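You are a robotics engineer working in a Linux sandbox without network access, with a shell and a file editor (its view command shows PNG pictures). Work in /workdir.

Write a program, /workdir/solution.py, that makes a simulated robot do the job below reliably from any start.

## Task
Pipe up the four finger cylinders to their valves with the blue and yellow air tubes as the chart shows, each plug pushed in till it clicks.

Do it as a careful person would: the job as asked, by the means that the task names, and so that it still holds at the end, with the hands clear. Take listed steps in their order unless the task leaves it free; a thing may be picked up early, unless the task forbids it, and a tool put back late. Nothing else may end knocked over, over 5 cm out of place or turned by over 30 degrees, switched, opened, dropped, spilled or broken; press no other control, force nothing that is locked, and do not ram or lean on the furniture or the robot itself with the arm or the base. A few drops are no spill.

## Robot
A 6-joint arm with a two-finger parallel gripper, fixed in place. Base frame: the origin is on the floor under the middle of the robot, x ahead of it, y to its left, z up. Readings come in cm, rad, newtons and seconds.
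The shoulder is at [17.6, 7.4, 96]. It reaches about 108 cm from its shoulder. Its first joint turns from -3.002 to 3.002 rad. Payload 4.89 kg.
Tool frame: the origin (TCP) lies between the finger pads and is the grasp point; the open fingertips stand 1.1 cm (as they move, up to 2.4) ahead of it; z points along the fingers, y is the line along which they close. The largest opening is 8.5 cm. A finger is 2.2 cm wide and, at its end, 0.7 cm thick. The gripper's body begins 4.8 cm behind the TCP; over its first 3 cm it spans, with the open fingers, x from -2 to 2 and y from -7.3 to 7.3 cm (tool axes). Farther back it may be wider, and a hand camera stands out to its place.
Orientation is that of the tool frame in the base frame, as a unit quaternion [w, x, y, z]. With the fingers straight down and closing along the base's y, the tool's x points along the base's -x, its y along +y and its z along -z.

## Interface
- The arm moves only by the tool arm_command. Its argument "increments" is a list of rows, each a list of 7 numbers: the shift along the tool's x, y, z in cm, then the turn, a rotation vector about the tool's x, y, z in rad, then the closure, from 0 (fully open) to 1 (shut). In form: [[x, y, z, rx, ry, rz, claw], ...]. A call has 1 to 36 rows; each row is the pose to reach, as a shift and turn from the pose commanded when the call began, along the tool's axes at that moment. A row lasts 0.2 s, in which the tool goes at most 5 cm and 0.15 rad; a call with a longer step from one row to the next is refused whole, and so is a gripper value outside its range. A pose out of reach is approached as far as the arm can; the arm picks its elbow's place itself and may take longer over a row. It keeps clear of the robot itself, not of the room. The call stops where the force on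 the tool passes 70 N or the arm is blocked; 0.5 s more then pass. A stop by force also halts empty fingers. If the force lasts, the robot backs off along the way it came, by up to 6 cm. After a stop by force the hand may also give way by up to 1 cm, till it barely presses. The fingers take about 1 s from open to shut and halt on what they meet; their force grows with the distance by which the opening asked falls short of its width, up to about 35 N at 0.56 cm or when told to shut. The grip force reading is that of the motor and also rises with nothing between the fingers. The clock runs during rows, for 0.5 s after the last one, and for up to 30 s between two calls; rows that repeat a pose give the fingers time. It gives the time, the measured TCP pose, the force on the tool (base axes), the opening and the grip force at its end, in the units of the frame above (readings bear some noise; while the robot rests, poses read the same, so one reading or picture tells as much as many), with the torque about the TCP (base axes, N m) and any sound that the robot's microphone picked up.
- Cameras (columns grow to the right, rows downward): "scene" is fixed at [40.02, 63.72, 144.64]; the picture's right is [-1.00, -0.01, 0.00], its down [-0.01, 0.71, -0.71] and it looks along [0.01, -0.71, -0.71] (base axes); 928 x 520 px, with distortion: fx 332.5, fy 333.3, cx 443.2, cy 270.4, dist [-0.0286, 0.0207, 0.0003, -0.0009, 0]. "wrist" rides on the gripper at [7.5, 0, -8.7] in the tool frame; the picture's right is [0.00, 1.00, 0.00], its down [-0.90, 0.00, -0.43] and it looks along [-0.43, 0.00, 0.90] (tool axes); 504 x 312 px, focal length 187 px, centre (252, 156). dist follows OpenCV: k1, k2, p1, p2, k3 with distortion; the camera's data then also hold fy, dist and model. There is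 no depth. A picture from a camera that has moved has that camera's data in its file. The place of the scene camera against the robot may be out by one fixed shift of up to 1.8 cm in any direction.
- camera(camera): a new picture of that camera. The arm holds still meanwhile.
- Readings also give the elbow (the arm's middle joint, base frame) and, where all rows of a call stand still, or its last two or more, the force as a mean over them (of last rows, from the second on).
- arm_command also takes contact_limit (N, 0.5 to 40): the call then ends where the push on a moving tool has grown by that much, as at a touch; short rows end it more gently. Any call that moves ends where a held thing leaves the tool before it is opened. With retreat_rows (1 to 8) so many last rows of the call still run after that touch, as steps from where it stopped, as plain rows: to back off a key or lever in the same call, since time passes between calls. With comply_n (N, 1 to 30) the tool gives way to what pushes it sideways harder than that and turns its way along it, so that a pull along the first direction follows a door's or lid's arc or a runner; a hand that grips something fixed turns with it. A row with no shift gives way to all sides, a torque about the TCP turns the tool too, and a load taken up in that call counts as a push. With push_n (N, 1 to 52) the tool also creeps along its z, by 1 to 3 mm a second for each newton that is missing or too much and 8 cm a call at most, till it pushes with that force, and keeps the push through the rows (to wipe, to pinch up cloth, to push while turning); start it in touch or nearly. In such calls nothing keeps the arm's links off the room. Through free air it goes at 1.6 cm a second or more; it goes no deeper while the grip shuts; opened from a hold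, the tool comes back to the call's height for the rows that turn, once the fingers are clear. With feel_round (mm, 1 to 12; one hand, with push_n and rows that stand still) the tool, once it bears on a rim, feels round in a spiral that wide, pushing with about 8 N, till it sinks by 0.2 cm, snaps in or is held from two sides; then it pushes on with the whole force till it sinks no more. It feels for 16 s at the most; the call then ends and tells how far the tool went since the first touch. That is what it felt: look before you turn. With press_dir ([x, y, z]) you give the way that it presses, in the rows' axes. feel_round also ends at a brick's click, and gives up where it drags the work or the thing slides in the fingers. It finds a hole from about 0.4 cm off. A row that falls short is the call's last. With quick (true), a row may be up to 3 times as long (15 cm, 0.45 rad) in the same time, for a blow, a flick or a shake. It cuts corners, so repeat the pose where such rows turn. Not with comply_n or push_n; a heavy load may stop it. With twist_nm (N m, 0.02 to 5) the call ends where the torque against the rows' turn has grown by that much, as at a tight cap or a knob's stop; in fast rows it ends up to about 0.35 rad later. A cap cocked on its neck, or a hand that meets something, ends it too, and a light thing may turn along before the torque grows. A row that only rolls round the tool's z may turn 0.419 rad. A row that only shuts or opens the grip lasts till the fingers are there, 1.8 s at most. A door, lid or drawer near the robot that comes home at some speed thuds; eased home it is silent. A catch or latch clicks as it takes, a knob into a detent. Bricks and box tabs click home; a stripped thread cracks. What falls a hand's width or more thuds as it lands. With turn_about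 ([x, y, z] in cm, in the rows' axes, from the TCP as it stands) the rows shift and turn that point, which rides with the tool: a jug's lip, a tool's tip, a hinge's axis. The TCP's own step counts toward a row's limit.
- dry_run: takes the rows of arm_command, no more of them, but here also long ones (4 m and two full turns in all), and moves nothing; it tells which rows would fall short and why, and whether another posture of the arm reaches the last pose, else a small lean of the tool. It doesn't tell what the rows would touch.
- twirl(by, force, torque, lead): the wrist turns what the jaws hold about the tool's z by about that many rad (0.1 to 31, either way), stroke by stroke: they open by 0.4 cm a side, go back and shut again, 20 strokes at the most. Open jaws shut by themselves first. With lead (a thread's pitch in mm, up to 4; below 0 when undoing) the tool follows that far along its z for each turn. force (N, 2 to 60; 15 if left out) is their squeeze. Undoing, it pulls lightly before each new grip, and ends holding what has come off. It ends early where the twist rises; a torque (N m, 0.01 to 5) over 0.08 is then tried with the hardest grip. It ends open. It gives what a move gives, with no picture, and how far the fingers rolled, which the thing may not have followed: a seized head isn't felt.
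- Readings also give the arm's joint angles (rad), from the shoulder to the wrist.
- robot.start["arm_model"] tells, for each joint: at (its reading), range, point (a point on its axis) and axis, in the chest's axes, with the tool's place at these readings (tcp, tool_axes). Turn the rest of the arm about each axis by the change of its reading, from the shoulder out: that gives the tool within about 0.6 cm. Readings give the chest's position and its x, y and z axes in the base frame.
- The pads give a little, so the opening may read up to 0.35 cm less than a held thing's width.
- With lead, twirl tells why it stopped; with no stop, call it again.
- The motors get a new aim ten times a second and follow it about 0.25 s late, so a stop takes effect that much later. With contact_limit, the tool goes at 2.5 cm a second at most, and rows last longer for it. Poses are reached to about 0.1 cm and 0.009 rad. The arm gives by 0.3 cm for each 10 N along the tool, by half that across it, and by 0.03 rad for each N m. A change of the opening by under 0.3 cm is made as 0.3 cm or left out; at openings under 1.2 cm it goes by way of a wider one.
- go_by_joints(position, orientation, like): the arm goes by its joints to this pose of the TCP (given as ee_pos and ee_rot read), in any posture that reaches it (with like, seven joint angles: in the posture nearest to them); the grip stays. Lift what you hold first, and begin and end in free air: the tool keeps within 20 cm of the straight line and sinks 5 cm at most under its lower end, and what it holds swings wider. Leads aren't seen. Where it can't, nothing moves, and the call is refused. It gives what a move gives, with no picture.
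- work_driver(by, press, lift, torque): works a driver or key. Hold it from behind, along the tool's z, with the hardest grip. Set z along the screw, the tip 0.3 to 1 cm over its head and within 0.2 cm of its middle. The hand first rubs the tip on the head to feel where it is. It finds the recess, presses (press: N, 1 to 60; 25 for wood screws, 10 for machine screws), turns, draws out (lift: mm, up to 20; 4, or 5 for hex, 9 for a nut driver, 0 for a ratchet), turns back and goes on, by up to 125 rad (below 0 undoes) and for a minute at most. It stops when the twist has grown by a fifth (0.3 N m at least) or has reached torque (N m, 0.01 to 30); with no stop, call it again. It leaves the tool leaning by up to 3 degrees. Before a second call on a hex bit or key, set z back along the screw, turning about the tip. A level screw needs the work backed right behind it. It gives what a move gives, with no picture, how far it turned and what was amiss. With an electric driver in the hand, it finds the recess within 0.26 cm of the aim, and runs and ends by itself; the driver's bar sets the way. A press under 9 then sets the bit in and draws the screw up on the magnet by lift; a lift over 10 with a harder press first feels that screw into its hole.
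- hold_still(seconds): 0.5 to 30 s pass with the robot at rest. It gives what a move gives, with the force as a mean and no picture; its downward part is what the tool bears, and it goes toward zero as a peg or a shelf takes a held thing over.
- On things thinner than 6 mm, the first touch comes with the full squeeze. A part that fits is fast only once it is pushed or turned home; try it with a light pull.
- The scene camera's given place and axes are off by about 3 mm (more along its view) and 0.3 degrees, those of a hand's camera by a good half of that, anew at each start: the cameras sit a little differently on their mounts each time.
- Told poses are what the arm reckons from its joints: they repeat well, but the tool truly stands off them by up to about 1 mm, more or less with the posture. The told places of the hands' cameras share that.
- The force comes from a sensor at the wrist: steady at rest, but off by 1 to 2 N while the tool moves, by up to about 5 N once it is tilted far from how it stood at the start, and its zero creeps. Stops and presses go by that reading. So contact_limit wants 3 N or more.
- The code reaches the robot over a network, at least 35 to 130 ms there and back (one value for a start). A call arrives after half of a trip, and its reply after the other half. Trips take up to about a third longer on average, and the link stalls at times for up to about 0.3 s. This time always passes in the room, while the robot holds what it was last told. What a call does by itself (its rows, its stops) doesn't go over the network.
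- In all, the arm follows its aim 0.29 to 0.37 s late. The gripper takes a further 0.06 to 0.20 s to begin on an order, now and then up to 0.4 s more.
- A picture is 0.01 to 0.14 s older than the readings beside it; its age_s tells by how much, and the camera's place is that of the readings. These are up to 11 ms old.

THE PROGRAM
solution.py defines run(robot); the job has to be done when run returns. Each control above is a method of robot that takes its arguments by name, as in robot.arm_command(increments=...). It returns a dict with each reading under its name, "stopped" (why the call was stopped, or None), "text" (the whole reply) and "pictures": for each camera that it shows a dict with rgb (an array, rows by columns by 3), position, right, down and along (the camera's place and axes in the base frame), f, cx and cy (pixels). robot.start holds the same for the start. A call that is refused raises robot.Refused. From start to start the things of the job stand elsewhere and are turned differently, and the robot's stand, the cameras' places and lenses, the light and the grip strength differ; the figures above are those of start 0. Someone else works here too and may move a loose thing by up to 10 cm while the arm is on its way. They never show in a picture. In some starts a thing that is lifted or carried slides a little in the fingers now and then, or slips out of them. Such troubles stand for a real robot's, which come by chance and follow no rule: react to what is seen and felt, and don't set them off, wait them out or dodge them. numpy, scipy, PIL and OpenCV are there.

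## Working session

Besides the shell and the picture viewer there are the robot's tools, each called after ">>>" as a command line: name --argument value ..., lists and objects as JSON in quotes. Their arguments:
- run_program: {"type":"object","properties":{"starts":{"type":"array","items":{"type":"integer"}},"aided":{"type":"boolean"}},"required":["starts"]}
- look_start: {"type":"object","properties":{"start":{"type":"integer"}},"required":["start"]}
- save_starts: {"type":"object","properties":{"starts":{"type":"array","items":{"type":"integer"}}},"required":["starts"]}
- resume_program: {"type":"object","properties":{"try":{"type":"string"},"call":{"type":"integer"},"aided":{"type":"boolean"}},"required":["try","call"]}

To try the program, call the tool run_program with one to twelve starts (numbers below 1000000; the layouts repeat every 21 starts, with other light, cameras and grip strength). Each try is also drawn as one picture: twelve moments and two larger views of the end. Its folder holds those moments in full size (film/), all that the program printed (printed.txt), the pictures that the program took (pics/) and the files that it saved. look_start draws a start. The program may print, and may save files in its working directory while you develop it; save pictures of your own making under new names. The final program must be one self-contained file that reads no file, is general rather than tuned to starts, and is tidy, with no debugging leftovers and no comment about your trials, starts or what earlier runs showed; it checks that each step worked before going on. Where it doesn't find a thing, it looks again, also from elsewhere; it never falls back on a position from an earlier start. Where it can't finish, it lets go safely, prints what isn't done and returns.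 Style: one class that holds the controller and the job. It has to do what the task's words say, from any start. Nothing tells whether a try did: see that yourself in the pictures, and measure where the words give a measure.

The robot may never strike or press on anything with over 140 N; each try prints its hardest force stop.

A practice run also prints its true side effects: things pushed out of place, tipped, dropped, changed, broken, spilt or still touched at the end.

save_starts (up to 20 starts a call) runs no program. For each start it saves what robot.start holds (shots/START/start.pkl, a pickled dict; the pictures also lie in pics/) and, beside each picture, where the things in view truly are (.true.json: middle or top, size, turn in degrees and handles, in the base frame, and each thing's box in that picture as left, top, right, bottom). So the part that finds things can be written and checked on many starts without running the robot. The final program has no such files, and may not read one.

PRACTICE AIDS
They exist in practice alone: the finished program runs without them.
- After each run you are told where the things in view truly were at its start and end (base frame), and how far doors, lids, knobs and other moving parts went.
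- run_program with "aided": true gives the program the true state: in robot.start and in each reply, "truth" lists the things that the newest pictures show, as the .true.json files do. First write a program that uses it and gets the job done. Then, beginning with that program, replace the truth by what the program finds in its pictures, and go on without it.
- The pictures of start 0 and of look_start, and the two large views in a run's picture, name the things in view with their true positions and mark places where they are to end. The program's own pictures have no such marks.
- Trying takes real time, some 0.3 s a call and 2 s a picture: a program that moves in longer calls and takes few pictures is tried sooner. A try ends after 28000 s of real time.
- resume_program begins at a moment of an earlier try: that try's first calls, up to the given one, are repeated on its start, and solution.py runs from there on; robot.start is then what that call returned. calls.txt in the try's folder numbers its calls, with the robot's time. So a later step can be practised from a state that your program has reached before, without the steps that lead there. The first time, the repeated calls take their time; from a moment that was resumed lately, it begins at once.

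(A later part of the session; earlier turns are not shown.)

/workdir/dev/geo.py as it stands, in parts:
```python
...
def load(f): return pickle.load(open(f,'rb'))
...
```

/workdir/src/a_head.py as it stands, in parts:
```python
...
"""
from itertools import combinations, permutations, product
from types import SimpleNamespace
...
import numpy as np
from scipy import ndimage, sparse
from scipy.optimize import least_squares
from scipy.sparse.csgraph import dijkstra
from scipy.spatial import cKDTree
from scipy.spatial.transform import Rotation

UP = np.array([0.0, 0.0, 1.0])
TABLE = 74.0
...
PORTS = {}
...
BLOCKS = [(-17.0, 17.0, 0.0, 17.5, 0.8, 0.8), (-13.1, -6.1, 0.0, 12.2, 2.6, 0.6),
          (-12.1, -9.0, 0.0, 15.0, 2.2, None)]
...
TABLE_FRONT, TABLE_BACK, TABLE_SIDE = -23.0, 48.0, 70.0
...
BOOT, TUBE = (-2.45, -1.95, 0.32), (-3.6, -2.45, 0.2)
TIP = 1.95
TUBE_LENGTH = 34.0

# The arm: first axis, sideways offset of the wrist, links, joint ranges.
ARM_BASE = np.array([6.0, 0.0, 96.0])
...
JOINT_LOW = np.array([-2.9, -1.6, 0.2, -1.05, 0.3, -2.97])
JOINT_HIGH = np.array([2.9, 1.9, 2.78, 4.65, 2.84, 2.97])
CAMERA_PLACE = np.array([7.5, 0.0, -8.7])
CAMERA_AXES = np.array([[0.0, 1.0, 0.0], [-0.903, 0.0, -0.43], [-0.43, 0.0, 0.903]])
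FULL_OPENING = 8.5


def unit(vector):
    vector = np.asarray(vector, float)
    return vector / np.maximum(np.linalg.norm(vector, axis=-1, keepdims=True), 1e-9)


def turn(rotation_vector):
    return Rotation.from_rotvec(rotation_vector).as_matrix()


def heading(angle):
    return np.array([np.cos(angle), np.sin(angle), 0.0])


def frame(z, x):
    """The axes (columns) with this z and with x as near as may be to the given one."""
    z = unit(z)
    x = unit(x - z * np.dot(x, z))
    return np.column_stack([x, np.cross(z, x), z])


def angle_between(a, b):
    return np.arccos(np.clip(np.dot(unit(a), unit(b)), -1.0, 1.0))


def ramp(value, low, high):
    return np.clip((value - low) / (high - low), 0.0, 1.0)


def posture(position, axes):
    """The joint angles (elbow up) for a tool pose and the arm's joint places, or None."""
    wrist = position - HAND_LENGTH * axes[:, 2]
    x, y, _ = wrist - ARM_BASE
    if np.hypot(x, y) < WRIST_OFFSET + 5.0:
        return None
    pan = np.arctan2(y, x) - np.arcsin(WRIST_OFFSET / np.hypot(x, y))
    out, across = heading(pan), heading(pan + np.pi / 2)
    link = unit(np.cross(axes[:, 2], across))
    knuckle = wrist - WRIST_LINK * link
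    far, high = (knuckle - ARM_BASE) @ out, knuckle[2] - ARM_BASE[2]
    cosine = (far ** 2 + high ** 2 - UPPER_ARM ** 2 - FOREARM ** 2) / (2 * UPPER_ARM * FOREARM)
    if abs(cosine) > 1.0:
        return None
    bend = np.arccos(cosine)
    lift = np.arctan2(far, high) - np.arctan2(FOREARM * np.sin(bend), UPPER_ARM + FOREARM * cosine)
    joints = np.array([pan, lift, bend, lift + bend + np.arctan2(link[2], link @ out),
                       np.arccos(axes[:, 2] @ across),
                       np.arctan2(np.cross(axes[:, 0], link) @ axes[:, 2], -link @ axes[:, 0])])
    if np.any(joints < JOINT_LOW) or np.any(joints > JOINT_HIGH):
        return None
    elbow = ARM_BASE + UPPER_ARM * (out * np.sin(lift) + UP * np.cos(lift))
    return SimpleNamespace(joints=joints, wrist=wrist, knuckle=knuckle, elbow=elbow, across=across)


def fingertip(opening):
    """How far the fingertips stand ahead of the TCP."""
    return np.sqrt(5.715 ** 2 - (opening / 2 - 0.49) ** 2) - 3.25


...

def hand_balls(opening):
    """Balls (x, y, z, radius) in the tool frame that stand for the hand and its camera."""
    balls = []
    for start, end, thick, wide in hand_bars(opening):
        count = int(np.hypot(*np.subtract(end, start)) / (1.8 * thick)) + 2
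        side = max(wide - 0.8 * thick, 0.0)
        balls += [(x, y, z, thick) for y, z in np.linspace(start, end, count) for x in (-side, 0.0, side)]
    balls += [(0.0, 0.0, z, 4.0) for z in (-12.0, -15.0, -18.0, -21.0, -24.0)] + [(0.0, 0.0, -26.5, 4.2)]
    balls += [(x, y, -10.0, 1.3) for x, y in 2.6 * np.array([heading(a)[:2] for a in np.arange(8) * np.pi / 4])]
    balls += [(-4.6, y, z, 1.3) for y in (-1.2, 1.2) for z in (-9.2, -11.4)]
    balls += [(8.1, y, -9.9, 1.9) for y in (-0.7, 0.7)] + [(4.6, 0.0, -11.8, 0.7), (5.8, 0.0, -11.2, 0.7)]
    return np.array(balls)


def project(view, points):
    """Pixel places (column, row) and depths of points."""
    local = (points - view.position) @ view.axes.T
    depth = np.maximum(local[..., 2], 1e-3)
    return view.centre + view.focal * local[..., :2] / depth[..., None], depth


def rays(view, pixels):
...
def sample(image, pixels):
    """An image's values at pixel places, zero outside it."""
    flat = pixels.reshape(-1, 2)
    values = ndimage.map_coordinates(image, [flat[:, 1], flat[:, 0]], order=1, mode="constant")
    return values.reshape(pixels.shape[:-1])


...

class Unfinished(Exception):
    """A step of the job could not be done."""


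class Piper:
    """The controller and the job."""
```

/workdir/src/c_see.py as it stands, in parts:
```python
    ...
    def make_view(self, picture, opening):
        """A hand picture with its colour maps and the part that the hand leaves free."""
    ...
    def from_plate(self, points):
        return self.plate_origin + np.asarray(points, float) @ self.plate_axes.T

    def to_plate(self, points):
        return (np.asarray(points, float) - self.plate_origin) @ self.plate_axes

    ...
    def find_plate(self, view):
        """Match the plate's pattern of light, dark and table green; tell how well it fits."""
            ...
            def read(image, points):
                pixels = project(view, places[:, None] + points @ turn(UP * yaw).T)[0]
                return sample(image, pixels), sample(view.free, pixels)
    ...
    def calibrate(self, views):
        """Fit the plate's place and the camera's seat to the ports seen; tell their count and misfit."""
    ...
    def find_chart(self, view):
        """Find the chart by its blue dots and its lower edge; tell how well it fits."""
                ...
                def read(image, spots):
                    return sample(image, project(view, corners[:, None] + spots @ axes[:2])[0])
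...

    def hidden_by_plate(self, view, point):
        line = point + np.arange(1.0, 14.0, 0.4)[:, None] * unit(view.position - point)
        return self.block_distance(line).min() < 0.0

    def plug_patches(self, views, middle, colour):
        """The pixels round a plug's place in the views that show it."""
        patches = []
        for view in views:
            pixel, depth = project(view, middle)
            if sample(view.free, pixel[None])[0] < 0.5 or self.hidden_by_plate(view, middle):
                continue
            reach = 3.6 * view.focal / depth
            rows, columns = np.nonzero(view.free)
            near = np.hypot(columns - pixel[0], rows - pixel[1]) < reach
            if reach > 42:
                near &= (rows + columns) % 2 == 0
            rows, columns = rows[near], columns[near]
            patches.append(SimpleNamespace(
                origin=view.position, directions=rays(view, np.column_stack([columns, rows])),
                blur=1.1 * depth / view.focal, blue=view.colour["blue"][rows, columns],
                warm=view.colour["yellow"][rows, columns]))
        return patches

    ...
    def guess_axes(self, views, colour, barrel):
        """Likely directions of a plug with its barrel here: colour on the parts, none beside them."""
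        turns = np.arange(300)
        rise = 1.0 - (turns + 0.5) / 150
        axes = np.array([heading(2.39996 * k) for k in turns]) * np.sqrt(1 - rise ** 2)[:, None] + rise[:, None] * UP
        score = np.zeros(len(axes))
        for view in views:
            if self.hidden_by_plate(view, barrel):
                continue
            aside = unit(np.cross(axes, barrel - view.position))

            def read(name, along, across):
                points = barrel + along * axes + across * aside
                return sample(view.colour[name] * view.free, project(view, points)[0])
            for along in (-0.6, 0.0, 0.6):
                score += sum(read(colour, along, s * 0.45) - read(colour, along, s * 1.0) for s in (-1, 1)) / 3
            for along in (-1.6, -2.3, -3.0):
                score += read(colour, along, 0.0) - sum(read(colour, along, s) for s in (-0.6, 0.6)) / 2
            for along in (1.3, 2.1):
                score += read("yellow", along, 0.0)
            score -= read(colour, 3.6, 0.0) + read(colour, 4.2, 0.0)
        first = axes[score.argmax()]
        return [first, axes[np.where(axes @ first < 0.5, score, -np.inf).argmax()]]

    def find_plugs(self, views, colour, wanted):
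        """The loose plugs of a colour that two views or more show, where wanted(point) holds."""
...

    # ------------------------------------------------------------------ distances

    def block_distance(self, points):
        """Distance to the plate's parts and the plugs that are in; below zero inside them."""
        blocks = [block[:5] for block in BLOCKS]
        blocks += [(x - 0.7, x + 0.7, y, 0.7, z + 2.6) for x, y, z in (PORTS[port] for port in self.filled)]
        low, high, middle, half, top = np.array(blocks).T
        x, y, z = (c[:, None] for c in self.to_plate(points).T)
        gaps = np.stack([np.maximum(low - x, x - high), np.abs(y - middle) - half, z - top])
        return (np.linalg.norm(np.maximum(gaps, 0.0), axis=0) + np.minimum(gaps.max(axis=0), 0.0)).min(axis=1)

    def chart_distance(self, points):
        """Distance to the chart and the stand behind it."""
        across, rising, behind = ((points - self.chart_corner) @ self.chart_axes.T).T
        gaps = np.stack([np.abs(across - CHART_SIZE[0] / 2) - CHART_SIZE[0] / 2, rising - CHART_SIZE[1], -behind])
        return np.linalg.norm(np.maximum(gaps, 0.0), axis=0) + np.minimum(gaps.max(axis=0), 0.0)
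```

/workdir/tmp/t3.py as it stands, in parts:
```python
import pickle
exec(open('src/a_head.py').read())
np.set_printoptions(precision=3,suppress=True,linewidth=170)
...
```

```bash
cd /workdir && python3 - <<'E'
s=open('src/a_head.py').read()
s=s.replace("7.55]","7.35]").replace("7.15]","7.0]")
s=s.replace("""from scipy import ndimage, sparse
from scipy.optimize import least_squares
from scipy.sparse.csgraph import dijkstra
from scipy.spatial import cKDTree
""","""from scipy import ndimage
from scipy.optimize import least_squares
from scipy.spatial.distance import cdist
""")
s=s.replace("from itertools import","from functools import lru_cache\nfrom itertools import")
s=s.replace("TIP = 1.95\nTUBE_LENGTH = 34.0\n","TIP, SEAT_DEPTH, PLUG_WIDTH = 1.95, 1.15, 1.4\nTUBE_LENGTH, TUBE_STEP = 34.0, 0.8\n")
s=s.replace("FULL_OPENING = 8.5\n","FULL_OPENING, PICK_OPENING, RELEASE_OPENING = 8.5, 3.0, 2.5\n")
s=s.replace("def hand_balls(opening):","@lru_cache\ndef hand_balls(opening):")
s=s.replace('''def project(view, points):''','''def between(start, end, step, swing):
    """Poses along the straight way from one pose to another, without the first."""
    rotation = Rotation.from_matrix(start[1].T @ end[1]).as_rotvec()
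    count = int(max(np.linalg.norm(end[0] - start[0]) / step, np.linalg.norm(rotation) / swing)) + 1
    shares = np.arange(1, count + 1)[:, None] / count
    return list(zip(start[0] + shares * (end[0] - start[0]), start[1] @ turn(shares * rotation)))


def directions_around(count):
    """Directions spread evenly over the sphere, from the top down."""
    turns = np.arange(count)
    rise = 1.0 - (2 * turns + 1) / count
    flat = np.sqrt(1.0 - rise ** 2)
    return np.column_stack([flat * np.cos(2.39996 * turns), flat * np.sin(2.39996 * turns), rise])


def project(view, points):''')
s=s.replace('''class Unfinished(Exception):
    """A step of the job could not be done."""
''','''class Setback(Exception):
    """A step of the job did not work."""
''')
open('src/a_head.py','w').write(s)
E
cat > src/b_move.py <<'E'

    def __init__(self, robot):
        self.robot = robot
        self.opening = FULL_OPENING
        self.mount_error = np.zeros(6)
        self.filled = []
        self.plugs = []
        self.tubes = []
        self.held = None
        self.sounds = []
        self.random = np.random.default_rng(0)
        self.note(robot.start)

    # ------------------------------------------------------------------ moving

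    def note(self, reply):
        w, x, y, z = reply["ee_rot"]
        self.position = np.array(reply["ee_pos"], float)
        self.axes = Rotation.from_quat([x, y, z, w]).as_matrix()
        self.force = np.array(reply["force"], float)
        self.torque = 100.0 * np.array(reply["wrist_torque"], float)
        self.width = reply["grip_width"]
        self.sounds.append(str(reply.get("heard", "")))
        return reply.get("stopped")

    def command(self, rows, **options):
        """Send rows of shifts and turns with the present grip; tell why the call stopped, if it did."""
        claw = 1.0 - self.opening / FULL_OPENING
        options = {name: np.asarray(value).tolist() for name, value in options.items() if value is not None}
        return self.note(self.robot.arm_command(increments=[[*map(float, row), claw] for row in rows], **options))

    def follow(self, poses, limit=None):
        """Run the tool through poses that lie a row apart; tell why it stopped, if it did."""
        for first in range(0, len(poses), 22):
            rows = [[*(position - self.position) @ self.axes, *Rotation.from_matrix(self.axes.T @ axes).as_rotvec()]
                    for position, axes in poses[first:first + 22]]
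            stopped = self.command(rows, contact_limit=limit)
            if stopped:
                return stopped
        return None

    def glide(self, position, axes=None, step=4.0, limit=None):
        """Go straight to a pose."""
        goal = position, self.axes if axes is None else axes
        return self.follow(between((self.position, self.axes), goal, step, 0.125), limit)

    def settle(self, position, axes):
        """Take out what a move left between the tool and its pose."""
        for _ in range(2):
            if np.linalg.norm(position - self.position) > 0.07 or np.abs(axes - self.axes).max() > 0.012:
                self.glide(position, axes, 1.0)

    def set_grip(self, opening):
        self.opening = opening
        self.command([np.zeros(6)] * 2)

    def travel(self, position, axes, anchor=None):
        """Go to a pose round whatever is in the way, and gently where tubes may catch."""
        way = self.plan_way(position, axes, anchor)
        if way is None:
            raise Setback("there is no free way")
        stopped = self.follow(way.poses, 10.0 if self.opening == 0.0 or way.brush > 0.0 else None)
        if stopped:
            raise Setback(f"the arm stopped on its way: {stopped}")

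    def look_at(self, target, offset, yaw=0.0):
        """A picture of a place from about this offset, or None where the hand can't get there."""
        for position, axes in self.view_poses(target, np.asarray(offset, float), yaw):
            try:
                self.travel(position, axes)
            except Setback:
                continue
            return self.picture()
        return None

    def picture(self):
        return self.make_view(self.robot.camera(camera="wrist")["pictures"]["wrist"], self.width)

E
cat > src/d_plan.py <<'E'
    def table_distance(self, points):
        """Distance to the table and to the walls round it."""
        x, y, z = self.to_plate(points).T
        front = np.maximum(TABLE_FRONT - x, 0.0)
        table = np.where(front > 0.0, np.hypot(front, np.maximum(z, 0.0)), z)
        return np.minimum(table, np.minimum(TABLE_BACK - x, TABLE_SIDE - np.abs(y)))

    def clearance(self, position, axes, opening, held=None):
        """How far hand and arm stay from all that is fixed; below zero where the pose can't be taken."""
        arm = posture(position, axes)
        if arm is None:
            return -np.inf
        balls = hand_balls(opening)
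        points = position + balls[:, :3] @ axes.T
        radii = balls[:, 3] + 0.5 * ramp(-balls[:, 2], 0.0, 6.0)
        links = np.vstack([np.linspace(arm.wrist, arm.knuckle, 3),
                           np.linspace(arm.knuckle - 12.7 * arm.across, arm.elbow, 8), arm.knuckle - 6.0 * arm.across])
        points, radii = np.vstack([points, links]), np.append(radii, np.full(len(links), 7.5))
        if held is not None:
            plug = position + (held.middle + np.array([[-1.2], [0.0], [1.6]]) * held.axis) @ axes.T
            points, radii = np.vstack([points, plug]), np.append(radii, (0.5, 0.5, 0.25))
        gaps = np.minimum(self.table_distance(points), self.chart_distance(points) - 2.0) - radii
        low = points[:, 2] - radii < TABLE + 13.0
        return min(gaps.min(), (self.block_distance(points[low]) - radii[low]).min(initial=np.inf))

    def clutter(self, without=None):
        """Points along the tubes and loose plugs, with their radii, but for a stretch that is to be gripped."""
        parts = [np.zeros((0, 4))] + [np.column_stack([tube, np.full(len(tube), 0.2)]) for tube in self.tubes]
        parts += [np.column_stack([plug.middle + np.array([[-1.3], [-0.7], [0.0], [0.8], [1.6]]) * plug.axis,
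                                   (0.7, 0.7, 0.7, 0.3, 0.3)]) for plug in self.plugs]
        points = np.vstack(parts)
        return points if without is None else points[cdist(points[:, :3], without).min(axis=1) > 0.75]

    @staticmethod
    def brush(position, axes, balls, clutter):
        """How deep, in sum, tubes and loose plugs would reach into the hand."""
        local = (clutter[:, :3] - position) @ axes
        near = (np.abs(local - (2.0, 0.0, -13.0)) < (10.0, 9.0, 19.0)).all(axis=1)
        gaps = (cdist(local[near], balls[:, :3]) - balls[:, 3]).min(axis=1) - clutter[near, 3]
        return float((np.maximum(0.3 - gaps, 0.0) * (clutter[near, 3] / 0.2) ** 1.5).sum())

    # ------------------------------------------------------------------ plans

    def sketch_ways(self, position, axes):
        """Ways to a pose, as corner poses: straight, or up, across and down, rolling either way round."""
        tilt = unit(np.cross(self.axes[:, 2], axes[:, 2])) * angle_between(self.axes[:, 2], axes[:, 2])
        roll = Rotation.from_matrix((turn(tilt) @ self.axes).T @ axes).as_rotvec()[2]
        start, end = posture(self.position, self.axes, 0.08), posture(position, axes)
        if start is not None and end is not None:
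            roll += 2 * np.pi * np.round((end.joints[5] - start.joints[5] - roll) / (2 * np.pi))
        for height, inward in product((0.0, 10.0, 15.0, 20.0, 25.0, 30.0, 36.0), (0.0, 6.0, 13.0)):
            first, last = (p + UP * max(TABLE + height - p[2], 0.0) - inward * unit((p - ARM_BASE) * (1, 1, 0))
                           for p in (self.position, position))
            if 0.0 < height <= min(self.position[2], position[2]) - TABLE:
                continue
            across = [(first + share * (last - first), turn(share * tilt) @ self.axes @ turn(share * roll * UP))
                      for share in np.linspace(0.0, 1.0, 2 + int(abs(roll) / 0.8))]
            yield [(self.position, self.axes)] + across + [(position, axes)]

    def plan_way(self, position, axes, anchor=None):
        """The way to a pose that is shortest and keeps best off the work, and within a tube's reach of its anchor."""
        def length(corners):
            return np.linalg.norm(np.diff([corner[0] for corner in corners], axis=0), axis=1).sum()

        opening = PLUG_WIDTH if self.opening == 0.0 else self.opening
        clutter, best = self.clutter(), None
        ends = [self.clearance(*pose, opening, self.held) for pose in ((self.position, self.axes), (position, axes))]
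        for corners in sorted(self.sketch_ways(position, axes), key=length):
            way = SimpleNamespace(cost=0.05 * length(corners), brush=0.0, poses=[])
            if best is not None and way.cost > best.cost:
                break
            for start, end in zip(corners, corners[1:]):
                if np.linalg.norm(end[0] - start[0]) + np.abs(end[1] - start[1]).max() > 1e-3:
                    way.poses += between(start, end, 2.5 if self.opening == 0.0 else 4.0, 0.125)
            for pose in way.poses:
                away = [np.linalg.norm(pose[0] - p) for p in (self.position, position)]
                wanted = min(2.5, *(max(gap, 0.0) + 0.3 * distance for gap, distance in zip(ends, away)))
                gap = self.clearance(*pose, opening, self.held)
                brush = self.brush(*pose, hand_balls(opening) + (0, 0, 0, min(1.5, 0.2 * min(away))), clutter)
                way.brush += brush
                way.cost += 0.1 * brush + 2.0 * max(wanted - gap, 0.0) if gap > 0.4 * wanted - 0.1 else np.inf
                if anchor is not None:
                    way.cost += max(np.linalg.norm(pose[0] - anchor) - (TUBE_LENGTH - 8.0), 0.0)
                if way.cost >= (np.inf if best is None else best.cost):
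                    break
            else:
                best = way
        return best

    def view_poses(self, target, offset, yaw):
        """A few poses that show a place from as near the wished offset and yaw as the hand may come."""
        reach, clutter = np.linalg.norm(offset), self.clutter()
        directions = np.vstack([unit(offset), directions_around(400)[:130]])
        wishes = [(3.0 * angle_between(direction, offset) + 2.0 * (scale - 1.0) + 0.25 * abs(swing), direction, scale, swing)
                  for direction in directions if direction @ offset > 0.6 * reach
                  for scale in (1.0, 1.15, 1.35, 1.7) for swing in (0.0, 0.6, -0.6, 1.2, -1.2, 1.9, -1.9, 2.6, -2.6)]
        aim = frame(CAMERA_AXES[2] - 0.24 * CAMERA_AXES[1], np.array([1.0, 0.0, 0.0]))
        balls, found = hand_balls(self.opening) + (0, 0, 0, 1.5), 0
        for _, direction, scale, swing in sorted(wishes, key=lambda wish: wish[0]):
            axes = frame(-direction, -heading(yaw + swing)) @ aim.T
            camera = target + direction * reach * scale
            position = camera - axes @ CAMERA_PLACE
            if (self.clearance(position, axes, self.opening) > 2.0 and self.brush(position, axes, balls, clutter) == 0.0
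                    and not self.hidden_by_plate(camera, target)):
                yield position, axes
                found += 1
                if found == 3:
                    return

    @staticmethod
    def grip_on(slant, depth, side=1.0):
        """A plug in the tool frame: slanting from the fingers, and this deep behind the pads' corner."""
        axis = np.array([side * np.sin(slant), 0.0, np.cos(slant)])
        outward = np.array([-side * np.cos(slant), 0.0, np.sin(slant)])
        corners = np.array([(x, 0.0, fingertip(PLUG_WIDTH)) for x in (-1.1, 1.1)])
        along = (corners @ axis).max() - 0.1 - 0.6 * abs(np.cos(slant))
        return SimpleNamespace(middle=along * axis + ((corners @ outward).max() - depth) * outward, axis=axis)

    @staticmethod
    def pose_for(held, middle, axis, toward):
        """The tool pose that puts a held plug there, with the fingers pointing toward a side of it."""
        axes = frame(axis, toward) @ frame(held.axis, UP).T
        return middle - axes @ held.middle, axes

    def grips(self, plug, slants, sides=(1.0,), skews=(0.0,)):
        """The ways to grip a plug where it lies, with what each costs."""
        clutter = self.clutter(np.vstack([plug.middle + np.arange(-2.0, 2.1, 0.5)[:, None] * plug.axis, plug.tube[:5]]))
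        balls = np.vstack([hand_balls(PICK_OPENING), [(0.0, y, 1.3, 0.9) for y in (-0.7, 0.7)]])
        grips = []
        for slant, side, skew, roll in product(slants, sides, skews, np.radians(np.arange(-180, 180, 12))):
            axis = turn(skew * UP) @ plug.axis
            toward = turn(roll * axis) @ frame(axis, (0.01, 0.0, -1.0))[:, 0]
            if (axis * np.cos(slant) + toward * np.sin(slant))[2] > -0.4:
                continue
            for depth in (1.0, 0.8, 0.58, 0.45):
                held = self.grip_on(slant, depth, side)
                position, axes = self.pose_for(held, plug.middle, axis, toward)
                gap = min(self.clearance(position, axes, opening) for opening in (PLUG_WIDTH, PICK_OPENING))
                if gap > (0.3 if depth > 0.6 else 0.18) or gap == -np.inf:
                    break
            way_in = [position - back * axes[:, 2] for back in (1.5, 3.0, 5.0)]
            if gap < 0.18 or min(self.clearance(p, axes, PICK_OPENING) for p in way_in) < 0.25:
                continue
            cost = 2.0 * max(0.8 - depth, 0.0) ** 2 + 5.0 * max(0.58 - depth, 0.0) + 0.7 * abs(axes[2, 1]) + 2.0 * abs(skew)
            cost += 0.5 * self.brush(position, axes, balls, clutter) + 0.2 * self.brush(way_in[1], axes, balls, clutter)
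            grips.append(SimpleNamespace(position=position, axes=axes, held=held, slant=slant, cost=cost, plug=plug))
        return grips

    def stands(self, held, port):
        """The ways to stand a held plug in a port, best first."""
        middle = self.from_plate(PORTS[port]) + (TIP - SEAT_DEPTH) * UP
        clutter, stands = self.clutter(), []
        for yaw in np.radians(np.arange(0, 360, 15)):
            position, axes = self.pose_for(held, middle, -UP, heading(yaw))
            places = [position, position + 3.5 * UP, position - 6.0 * axes[:, 2]]
            gap = min(self.clearance(p, axes, RELEASE_OPENING) for p in places)
            pivot = middle - UP
            rocked = [(pivot + swing @ (position + 0.5 * UP - pivot), swing @ axes)
                      for swing in turn(np.outer((-0.17, 0.17), axes[:, 1]))]
            if gap > 0.1 and min(self.clearance(*pose, PLUG_WIDTH) for pose in rocked) > 0.0:
                cost = 0.15 * sum(self.brush(p, axes, hand_balls(RELEASE_OPENING), clutter) for p in places)
                cost += 0.5 * (1.0 + heading(yaw) @ self.plate_axes[:, :2] @ unit(PORTS[port][:2] * (1.0, 3.0)))
                stands.append(SimpleNamespace(yaw=yaw, cost=cost))
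        return sorted(stands, key=lambda stand: stand.cost)

    def plan_plug(self, plug, port):
        """The best grip on a plug from which it can be stood in a port, or None."""
        best = None
        for slant in np.radians((40, 34, 46, 28, 52, 58)):
            grips = self.grips(plug, [slant])
            if grips:
                grip = min(grips, key=lambda grip: grip.cost)
                stands = self.stands(grip.held, port)
                if stands:
                    grip.cost += stands[0].cost + 8.0 * (slant - np.radians(40)) ** 2
                    if best is None or grip.cost < best.cost:
                        best = grip
        return best

E
python3 - <<'E'
s=open('/workdir/src/a_head.py').read()
s=s.replace("def posture(position, axes):","def posture(position, axes, slack=0.0):")
s=s.replace("if np.any(joints < JOINT_LOW) or np.any(joints > JOINT_HIGH):","if np.any(joints < JOINT_LOW - slack) or np.any(joints > JOINT_HIGH + slack):")
open('/workdir/src/a_head.py','w').write(s)
s=open('/workdir/src/c_see.py').read()
s=s.replace("""    def hidden_by_plate(self, view, point):
        line = point + np.arange(1.0, 14.0, 0.4)[:, None] * unit(view.position - point)""","""    def hidden_by_plate(self, camera, point):
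        line = point + np.arange(1.0, 14.0, 0.4)[:, None] * unit(camera - point)""")
s=s.replace("self.hidden_by_plate(view, ","self.hidden_by_plate(view.position, ")
s=s.replace("""        turns = np.arange(300)
        rise = 1.0 - (turns + 0.5) / 150
        axes = np.array([heading(2.39996 * k) for k in turns]) * np.sqrt(1 - rise ** 2)[:, None] + rise[:, None] * UP
""","""        axes = directions_around(300)
""")
s=s.replace("""    # ------------------------------------------------------------------ distances
""",'''    # ------------------------------------------------------------------ tubes

    def shelter(self, view):
        """For each pixel, the height under which the plate's parts or the hand may hide a tube."""
        heights = np.zeros(view.free.shape, np.float32)
        for low, high, middle, half, top in sorted(self.blocks()[1:], key=lambda block: block[4]):
            corners = self.from_plate(list(product((low, high), (middle - half, middle + half), (0.8, top))))
            pixels, depths = project(view, corners)
            if depths.min() > 2.0:
                cv2.fillConvexPoly(heights, cv2.convexHull(np.round(pixels).astype(np.int32)), TABLE + top)
        return np.where(view.free > 0, heights, 999.0).astype(np.float32)

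    def tube_evidence(self, views, colour, points):
        """How well the views agree that a tube passes these points, from 0 to 1."""
        total, weight = np.zeros(len(points)), np.zeros(len(points))
        for view in views:
            pixels = project(view, points)[0]
            shown = sample(view.tube[colour], pixels)
            open_to_view = (sample(view.free, pixels) > 0.9) & (sample(view.shelter, pixels) < points[:, 2])
            counts = np.where(open_to_view, 1.0, shown)
            total += counts * shown
            weight += counts
        return (total + 0.2) / (weight + 0.6)

    def trace(self, views, colour, middle, axis):
        """Follow the tube from a plug's back for its length; give its points and the evidence at each."""
        fan = np.array([(0.0, 0.0)] + [bend * heading(2 * np.pi * (k + bend) / count)[:2]
                                       for bend, count in ((0.13, 6), (0.3, 8), (0.55, 10)) for k in range(count)])
        points, directions, costs = (middle - TIP * axis)[None], -axis[None], np.zeros(1)
        steps = []
        for _ in range(round(TUBE_LENGTH / TUBE_STEP)):
            one = unit(np.cross(directions, self.random.normal(size=3)))
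            turned = unit(directions[:, None] + fan @ np.stack([one, np.cross(directions, one)], axis=1)).reshape(-1, 3)
            parents = np.repeat(np.arange(len(points)), len(fan))
            ahead = points[parents] + TUBE_STEP * turned
            evidence = self.tube_evidence(views, colour, ahead)
            totals = costs[parents] + 1.0 - evidence + np.tile(1.2 * (fan ** 2).sum(axis=1), len(points))
            totals += 3.0 * np.maximum(0.05 - self.table_distance(ahead), 0.0)
            order = np.argsort(totals)[:1200]
            cells = np.round(np.column_stack([ahead[order] / 0.3, turned[order] / 0.5])).astype(int)
            kept = order[np.sort(np.unique(cells @ 37 ** np.arange(6), return_index=True)[1])][:120]
            points, directions = ahead[kept], turned[kept]
            costs = totals[kept] + 2.0 * np.maximum(-self.block_distance(points), 0.0)
            steps.append((points, evidence[kept], parents[kept]))
        path, index = [], costs.argmin()
        for points, evidence, parents in reversed(steps):
            path.append((*points[index], evidence[index]))
            index = parents[index]
        path = np.array(path[::-1])
        return path[:, :3], path[:, 3]

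    # ------------------------------------------------------------------ distances

    def blocks(self):
        """The plate's parts and the plugs that are in."""
        seated = [(x - 0.7, x + 0.7, y, 0.7, z + 2.75) for x, y, z in (PORTS[port] for port in self.filled)]
        return [block[:5] for block in BLOCKS] + seated
''')
s=s.replace("""        blocks = [block[:5] for block in BLOCKS]
        blocks += [(x - 0.7, x + 0.7, y, 0.7, z + 2.6) for x, y, z in (PORTS[port] for port in self.filled)]
        low, high, middle, half, top = np.array(blocks).T
        x, y, z = (c[:, None] for c in self.to_plate(points).T)
        gaps = np.stack([np.maximum(low - x, x - high), np.abs(y - middle) - half, z - top])
        return (np.linalg.norm(np.maximum(gaps, 0.0), axis=0) + np.minimum(gaps.max(axis=0), 0.0)).min(axis=1)
""","""        low, high, middle, half, top = np.array(self.blocks()).T
        x, y, z = (c[:, None] for c in self.to_plate(points).T)
        gaps = np.maximum(low - x, x - high), np.abs(y - middle) - half, z - top
        outside = np.sqrt(sum(np.maximum(gap, 0.0) ** 2 for gap in gaps))
        return (outside + np.minimum(np.maximum(np.maximum(gaps[0], gaps[1]), gaps[2]), 0.0)).min(axis=1)
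""")
s=s.replace("""        return view

    def mount""","""        view.tube = {name: ramp(cv2.GaussianBlur(image, (0, 0), 0.8), 0.03, 0.75) for name, image in view.colour.items()}
        return view

    def mount""")
open('/workdir/src/c_see.py','w').write(s)
E
cat > tmp/t4.py <<'E'
import sys,pickle,time,json,glob
exec(''.join(open(f'src/{n}.py').read() for n in ('a_head','b_move','c_see','d_plan')))
np.set_printoptions(precision=2,suppress=True,linewidth=150)
ims=[]
for d in sorted(glob.glob('runs/005_*'))[:6]:
    s=int(d.split('start')[1])
    P=Piper(SimpleNamespace(start=pickle.load(open(f'shots/{s}/start.pkl','rb'))))
    V=[P.make_view(pickle.load(open(f'{d}/v_0{i}_wrist.pkl','rb')),8.5) for i in (1,2,3,4)]
    P.find_plate(V[0]); P.calibrate(V[1:])
    for v in V: P.mount(v); v.shelter=P.shelter(v)
    P.find_chart(V[0]); print(s,P.mount_error)
    im=cv2.resize(V[2].rgb[:,:,::-1].astype(np.uint8),None,fx=1.5,fy=1.5)
    for col in ('blue','yellow'):
        pl=P.find_plugs(V,col,lambda p:P.to_plate(p)[1]>0); o=[]
        for p in pl:
            t=time.time(); c,e=P.trace(V,col,p.middle,p.axis); t=time.time()-t
            D=cdist(c[20:],[q.middle-TIP*q.axis for q in pl]); k,j=np.unravel_index(D.argmin(),D.shape)
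            o.append(f"{p.fit:.2f} e{e[:8].mean():.2f}/{e.mean():.2f} L{(k+21)*.8:.1f} d{D.min():.1f}|")
            cv2.polylines(im,[((project(V[2],c)[0]+.5)*1.5).astype(np.int32)],False,(0,0,255) if e.mean()>.6 else (0,0,0),1)
        print('  ',col,' '.join(o),round(t,2))
    ims.append(im)
cv2.imwrite('tmp/a.png',np.vstack([np.hstack(ims[i:i+2]) for i in (0,2,4)]))
E
python3 tmp/t4.py
```

```text
0 [ 0.   -0.02  0.05 -0.    0.   -0.  ]
   blue 0.89 e0.82/0.80 L33.6 d1.2| 0.88 e0.81/0.80 L33.6 d1.8| 0.87 e0.78/0.55 L33.6 d3.3| 0.77 e0.76/0.60 L26.4 d12.2| 0.07
   yellow 0.91 e0.59/0.49 L16.8 d1.9| 0.90 e0.59/0.39 L16.8 d4.7| 0.85 e0.39/0.52 L16.8 d5.3| 0.70 e0.60/0.33 L16.8 d14.8| 0.07
1 [-0.   -0.04  0.17  0.    0.    0.  ]
   blue 0.87 e0.87/0.81 L33.6 d1.2| 0.87 e0.86/0.82 L33.6 d1.2| 0.87 e0.86/0.47 L16.8 d8.5| 0.79 e0.82/0.47 L16.8 d8.3| 0.55 e0.80/0.30 L16.8 d14.1| 0.50 e0.83/0.57 L16.8 d8.5| 0.48 e0.87/0.50 L16.8 d6.9| 0.47 e0.88/0.52 L16.8 d6.3| 0.08
   yellow 0.90 e0.74/0.71 L33.6 d1.9| 0.88 e0.77/0.70 L33.6 d1.8| 0.88 e0.71/0.66 L33.6 d1.4| 0.87 e0.80/0.64 L26.4 d6.0| 0.77 e0.21/0.63 L31.2 d0.6| 0.60 e0.13/0.49 L24.8 d6.0| 0.07
14 [-0.    0.04 -0.13  0.   -0.   -0.  ]
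   blue 0.89 e0.84/0.67 L32.8 d9.6| 0.88 e0.87/0.86 L33.6 d8.8| 0.88 e0.82/0.65 L32.8 d9.5| 0.74 e0.87/0.86 L33.6 d1.5| 0.67 e0.86/0.86 L32.8 d8.9| 0.07
   yellow 0.89 e0.64/0.65 L31.2 d1.7| 0.87 e0.67/0.64 L33.6 d2.1| 0.86 e0.80/0.68 L30.4 d0.6| 0.84 e0.80/0.57 L16.8 d9.0| 0.82 e0.84/0.60 L16.8 d6.3| 0.82 e0.08/0.20 L16.8 d10.8| 0.81 e0.34/0.50 L16.8 d8.4| 0.64 e0.81/0.60 L20.8 d14.2| 0.64 e0.87/0.67 L33.6 d4.2| 0.07
16 [ 0.    0.02 -0.08  0.01 -0.   -0.  ]
   blue 0.89 e0.82/0.79 L33.6 d1.5| 0.88 e0.82/0.79 L33.6 d1.6| 0.87 e0.86/0.86 L33.6 d1.6| 0.87 e0.88/0.86 L33.6 d1.6| 0.07
   yellow 0.86 e0.79/0.77 L33.6 d1.3| 0.85 e0.80/0.77 L33.6 d1.6| 0.85 e0.78/0.74 L33.6 d1.4| 0.84 e0.77/0.71 L26.4 d12.6| 0.75 e0.10/0.27 L16.8 d10.5| 0.74 e0.10/0.52 L16.8 d11.0| 0.07
18 [-0.    0.03 -0.09  0.   -0.    0.  ]
   blue 0.88 e0.82/0.75 L33.6 d1.4| 0.87 e0.83/0.76 L33.6 d1.6| 0.86 e0.72/0.63 L31.2 d7.6| 0.86 e0.75/0.65 L33.6 d1.8| 0.07
   yellow 0.91 e0.57/0.51 L33.6 d1.7| 0.90 e0.57/0.50 L28.8 d11.5| 0.78 e0.07/0.33 L16.8 d12.1| 0.76 e0.19/0.29 L33.6 d8.2| 0.07
2 [-0.    0.03 -0.11  0.   -0.   -0.  ]
   blue 0.89 e0.86/0.84 L33.6 d3.2| 0.89 e0.85/0.84 L33.6 d2.1| 0.87 e0.89/0.87 L33.6 d1.6| 0.87 e0.88/0.87 L33.6 d1.3| 0.07
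   yellow 0.89 e0.79/0.74 L33.6 d1.2| 0.85 e0.71/0.64 L33.6 d4.0| 0.84 e0.81/0.74 L33.6 d1.8| 0.84 e0.84/0.65 L16.8 d15.4| 0.77 e0.46/0.41 L16.8 d12.5| 0.74 e0.12/0.19 L16.8 d10.7| 0.66 e0.84/0.76 L16.8 d16.7| 0.06
```

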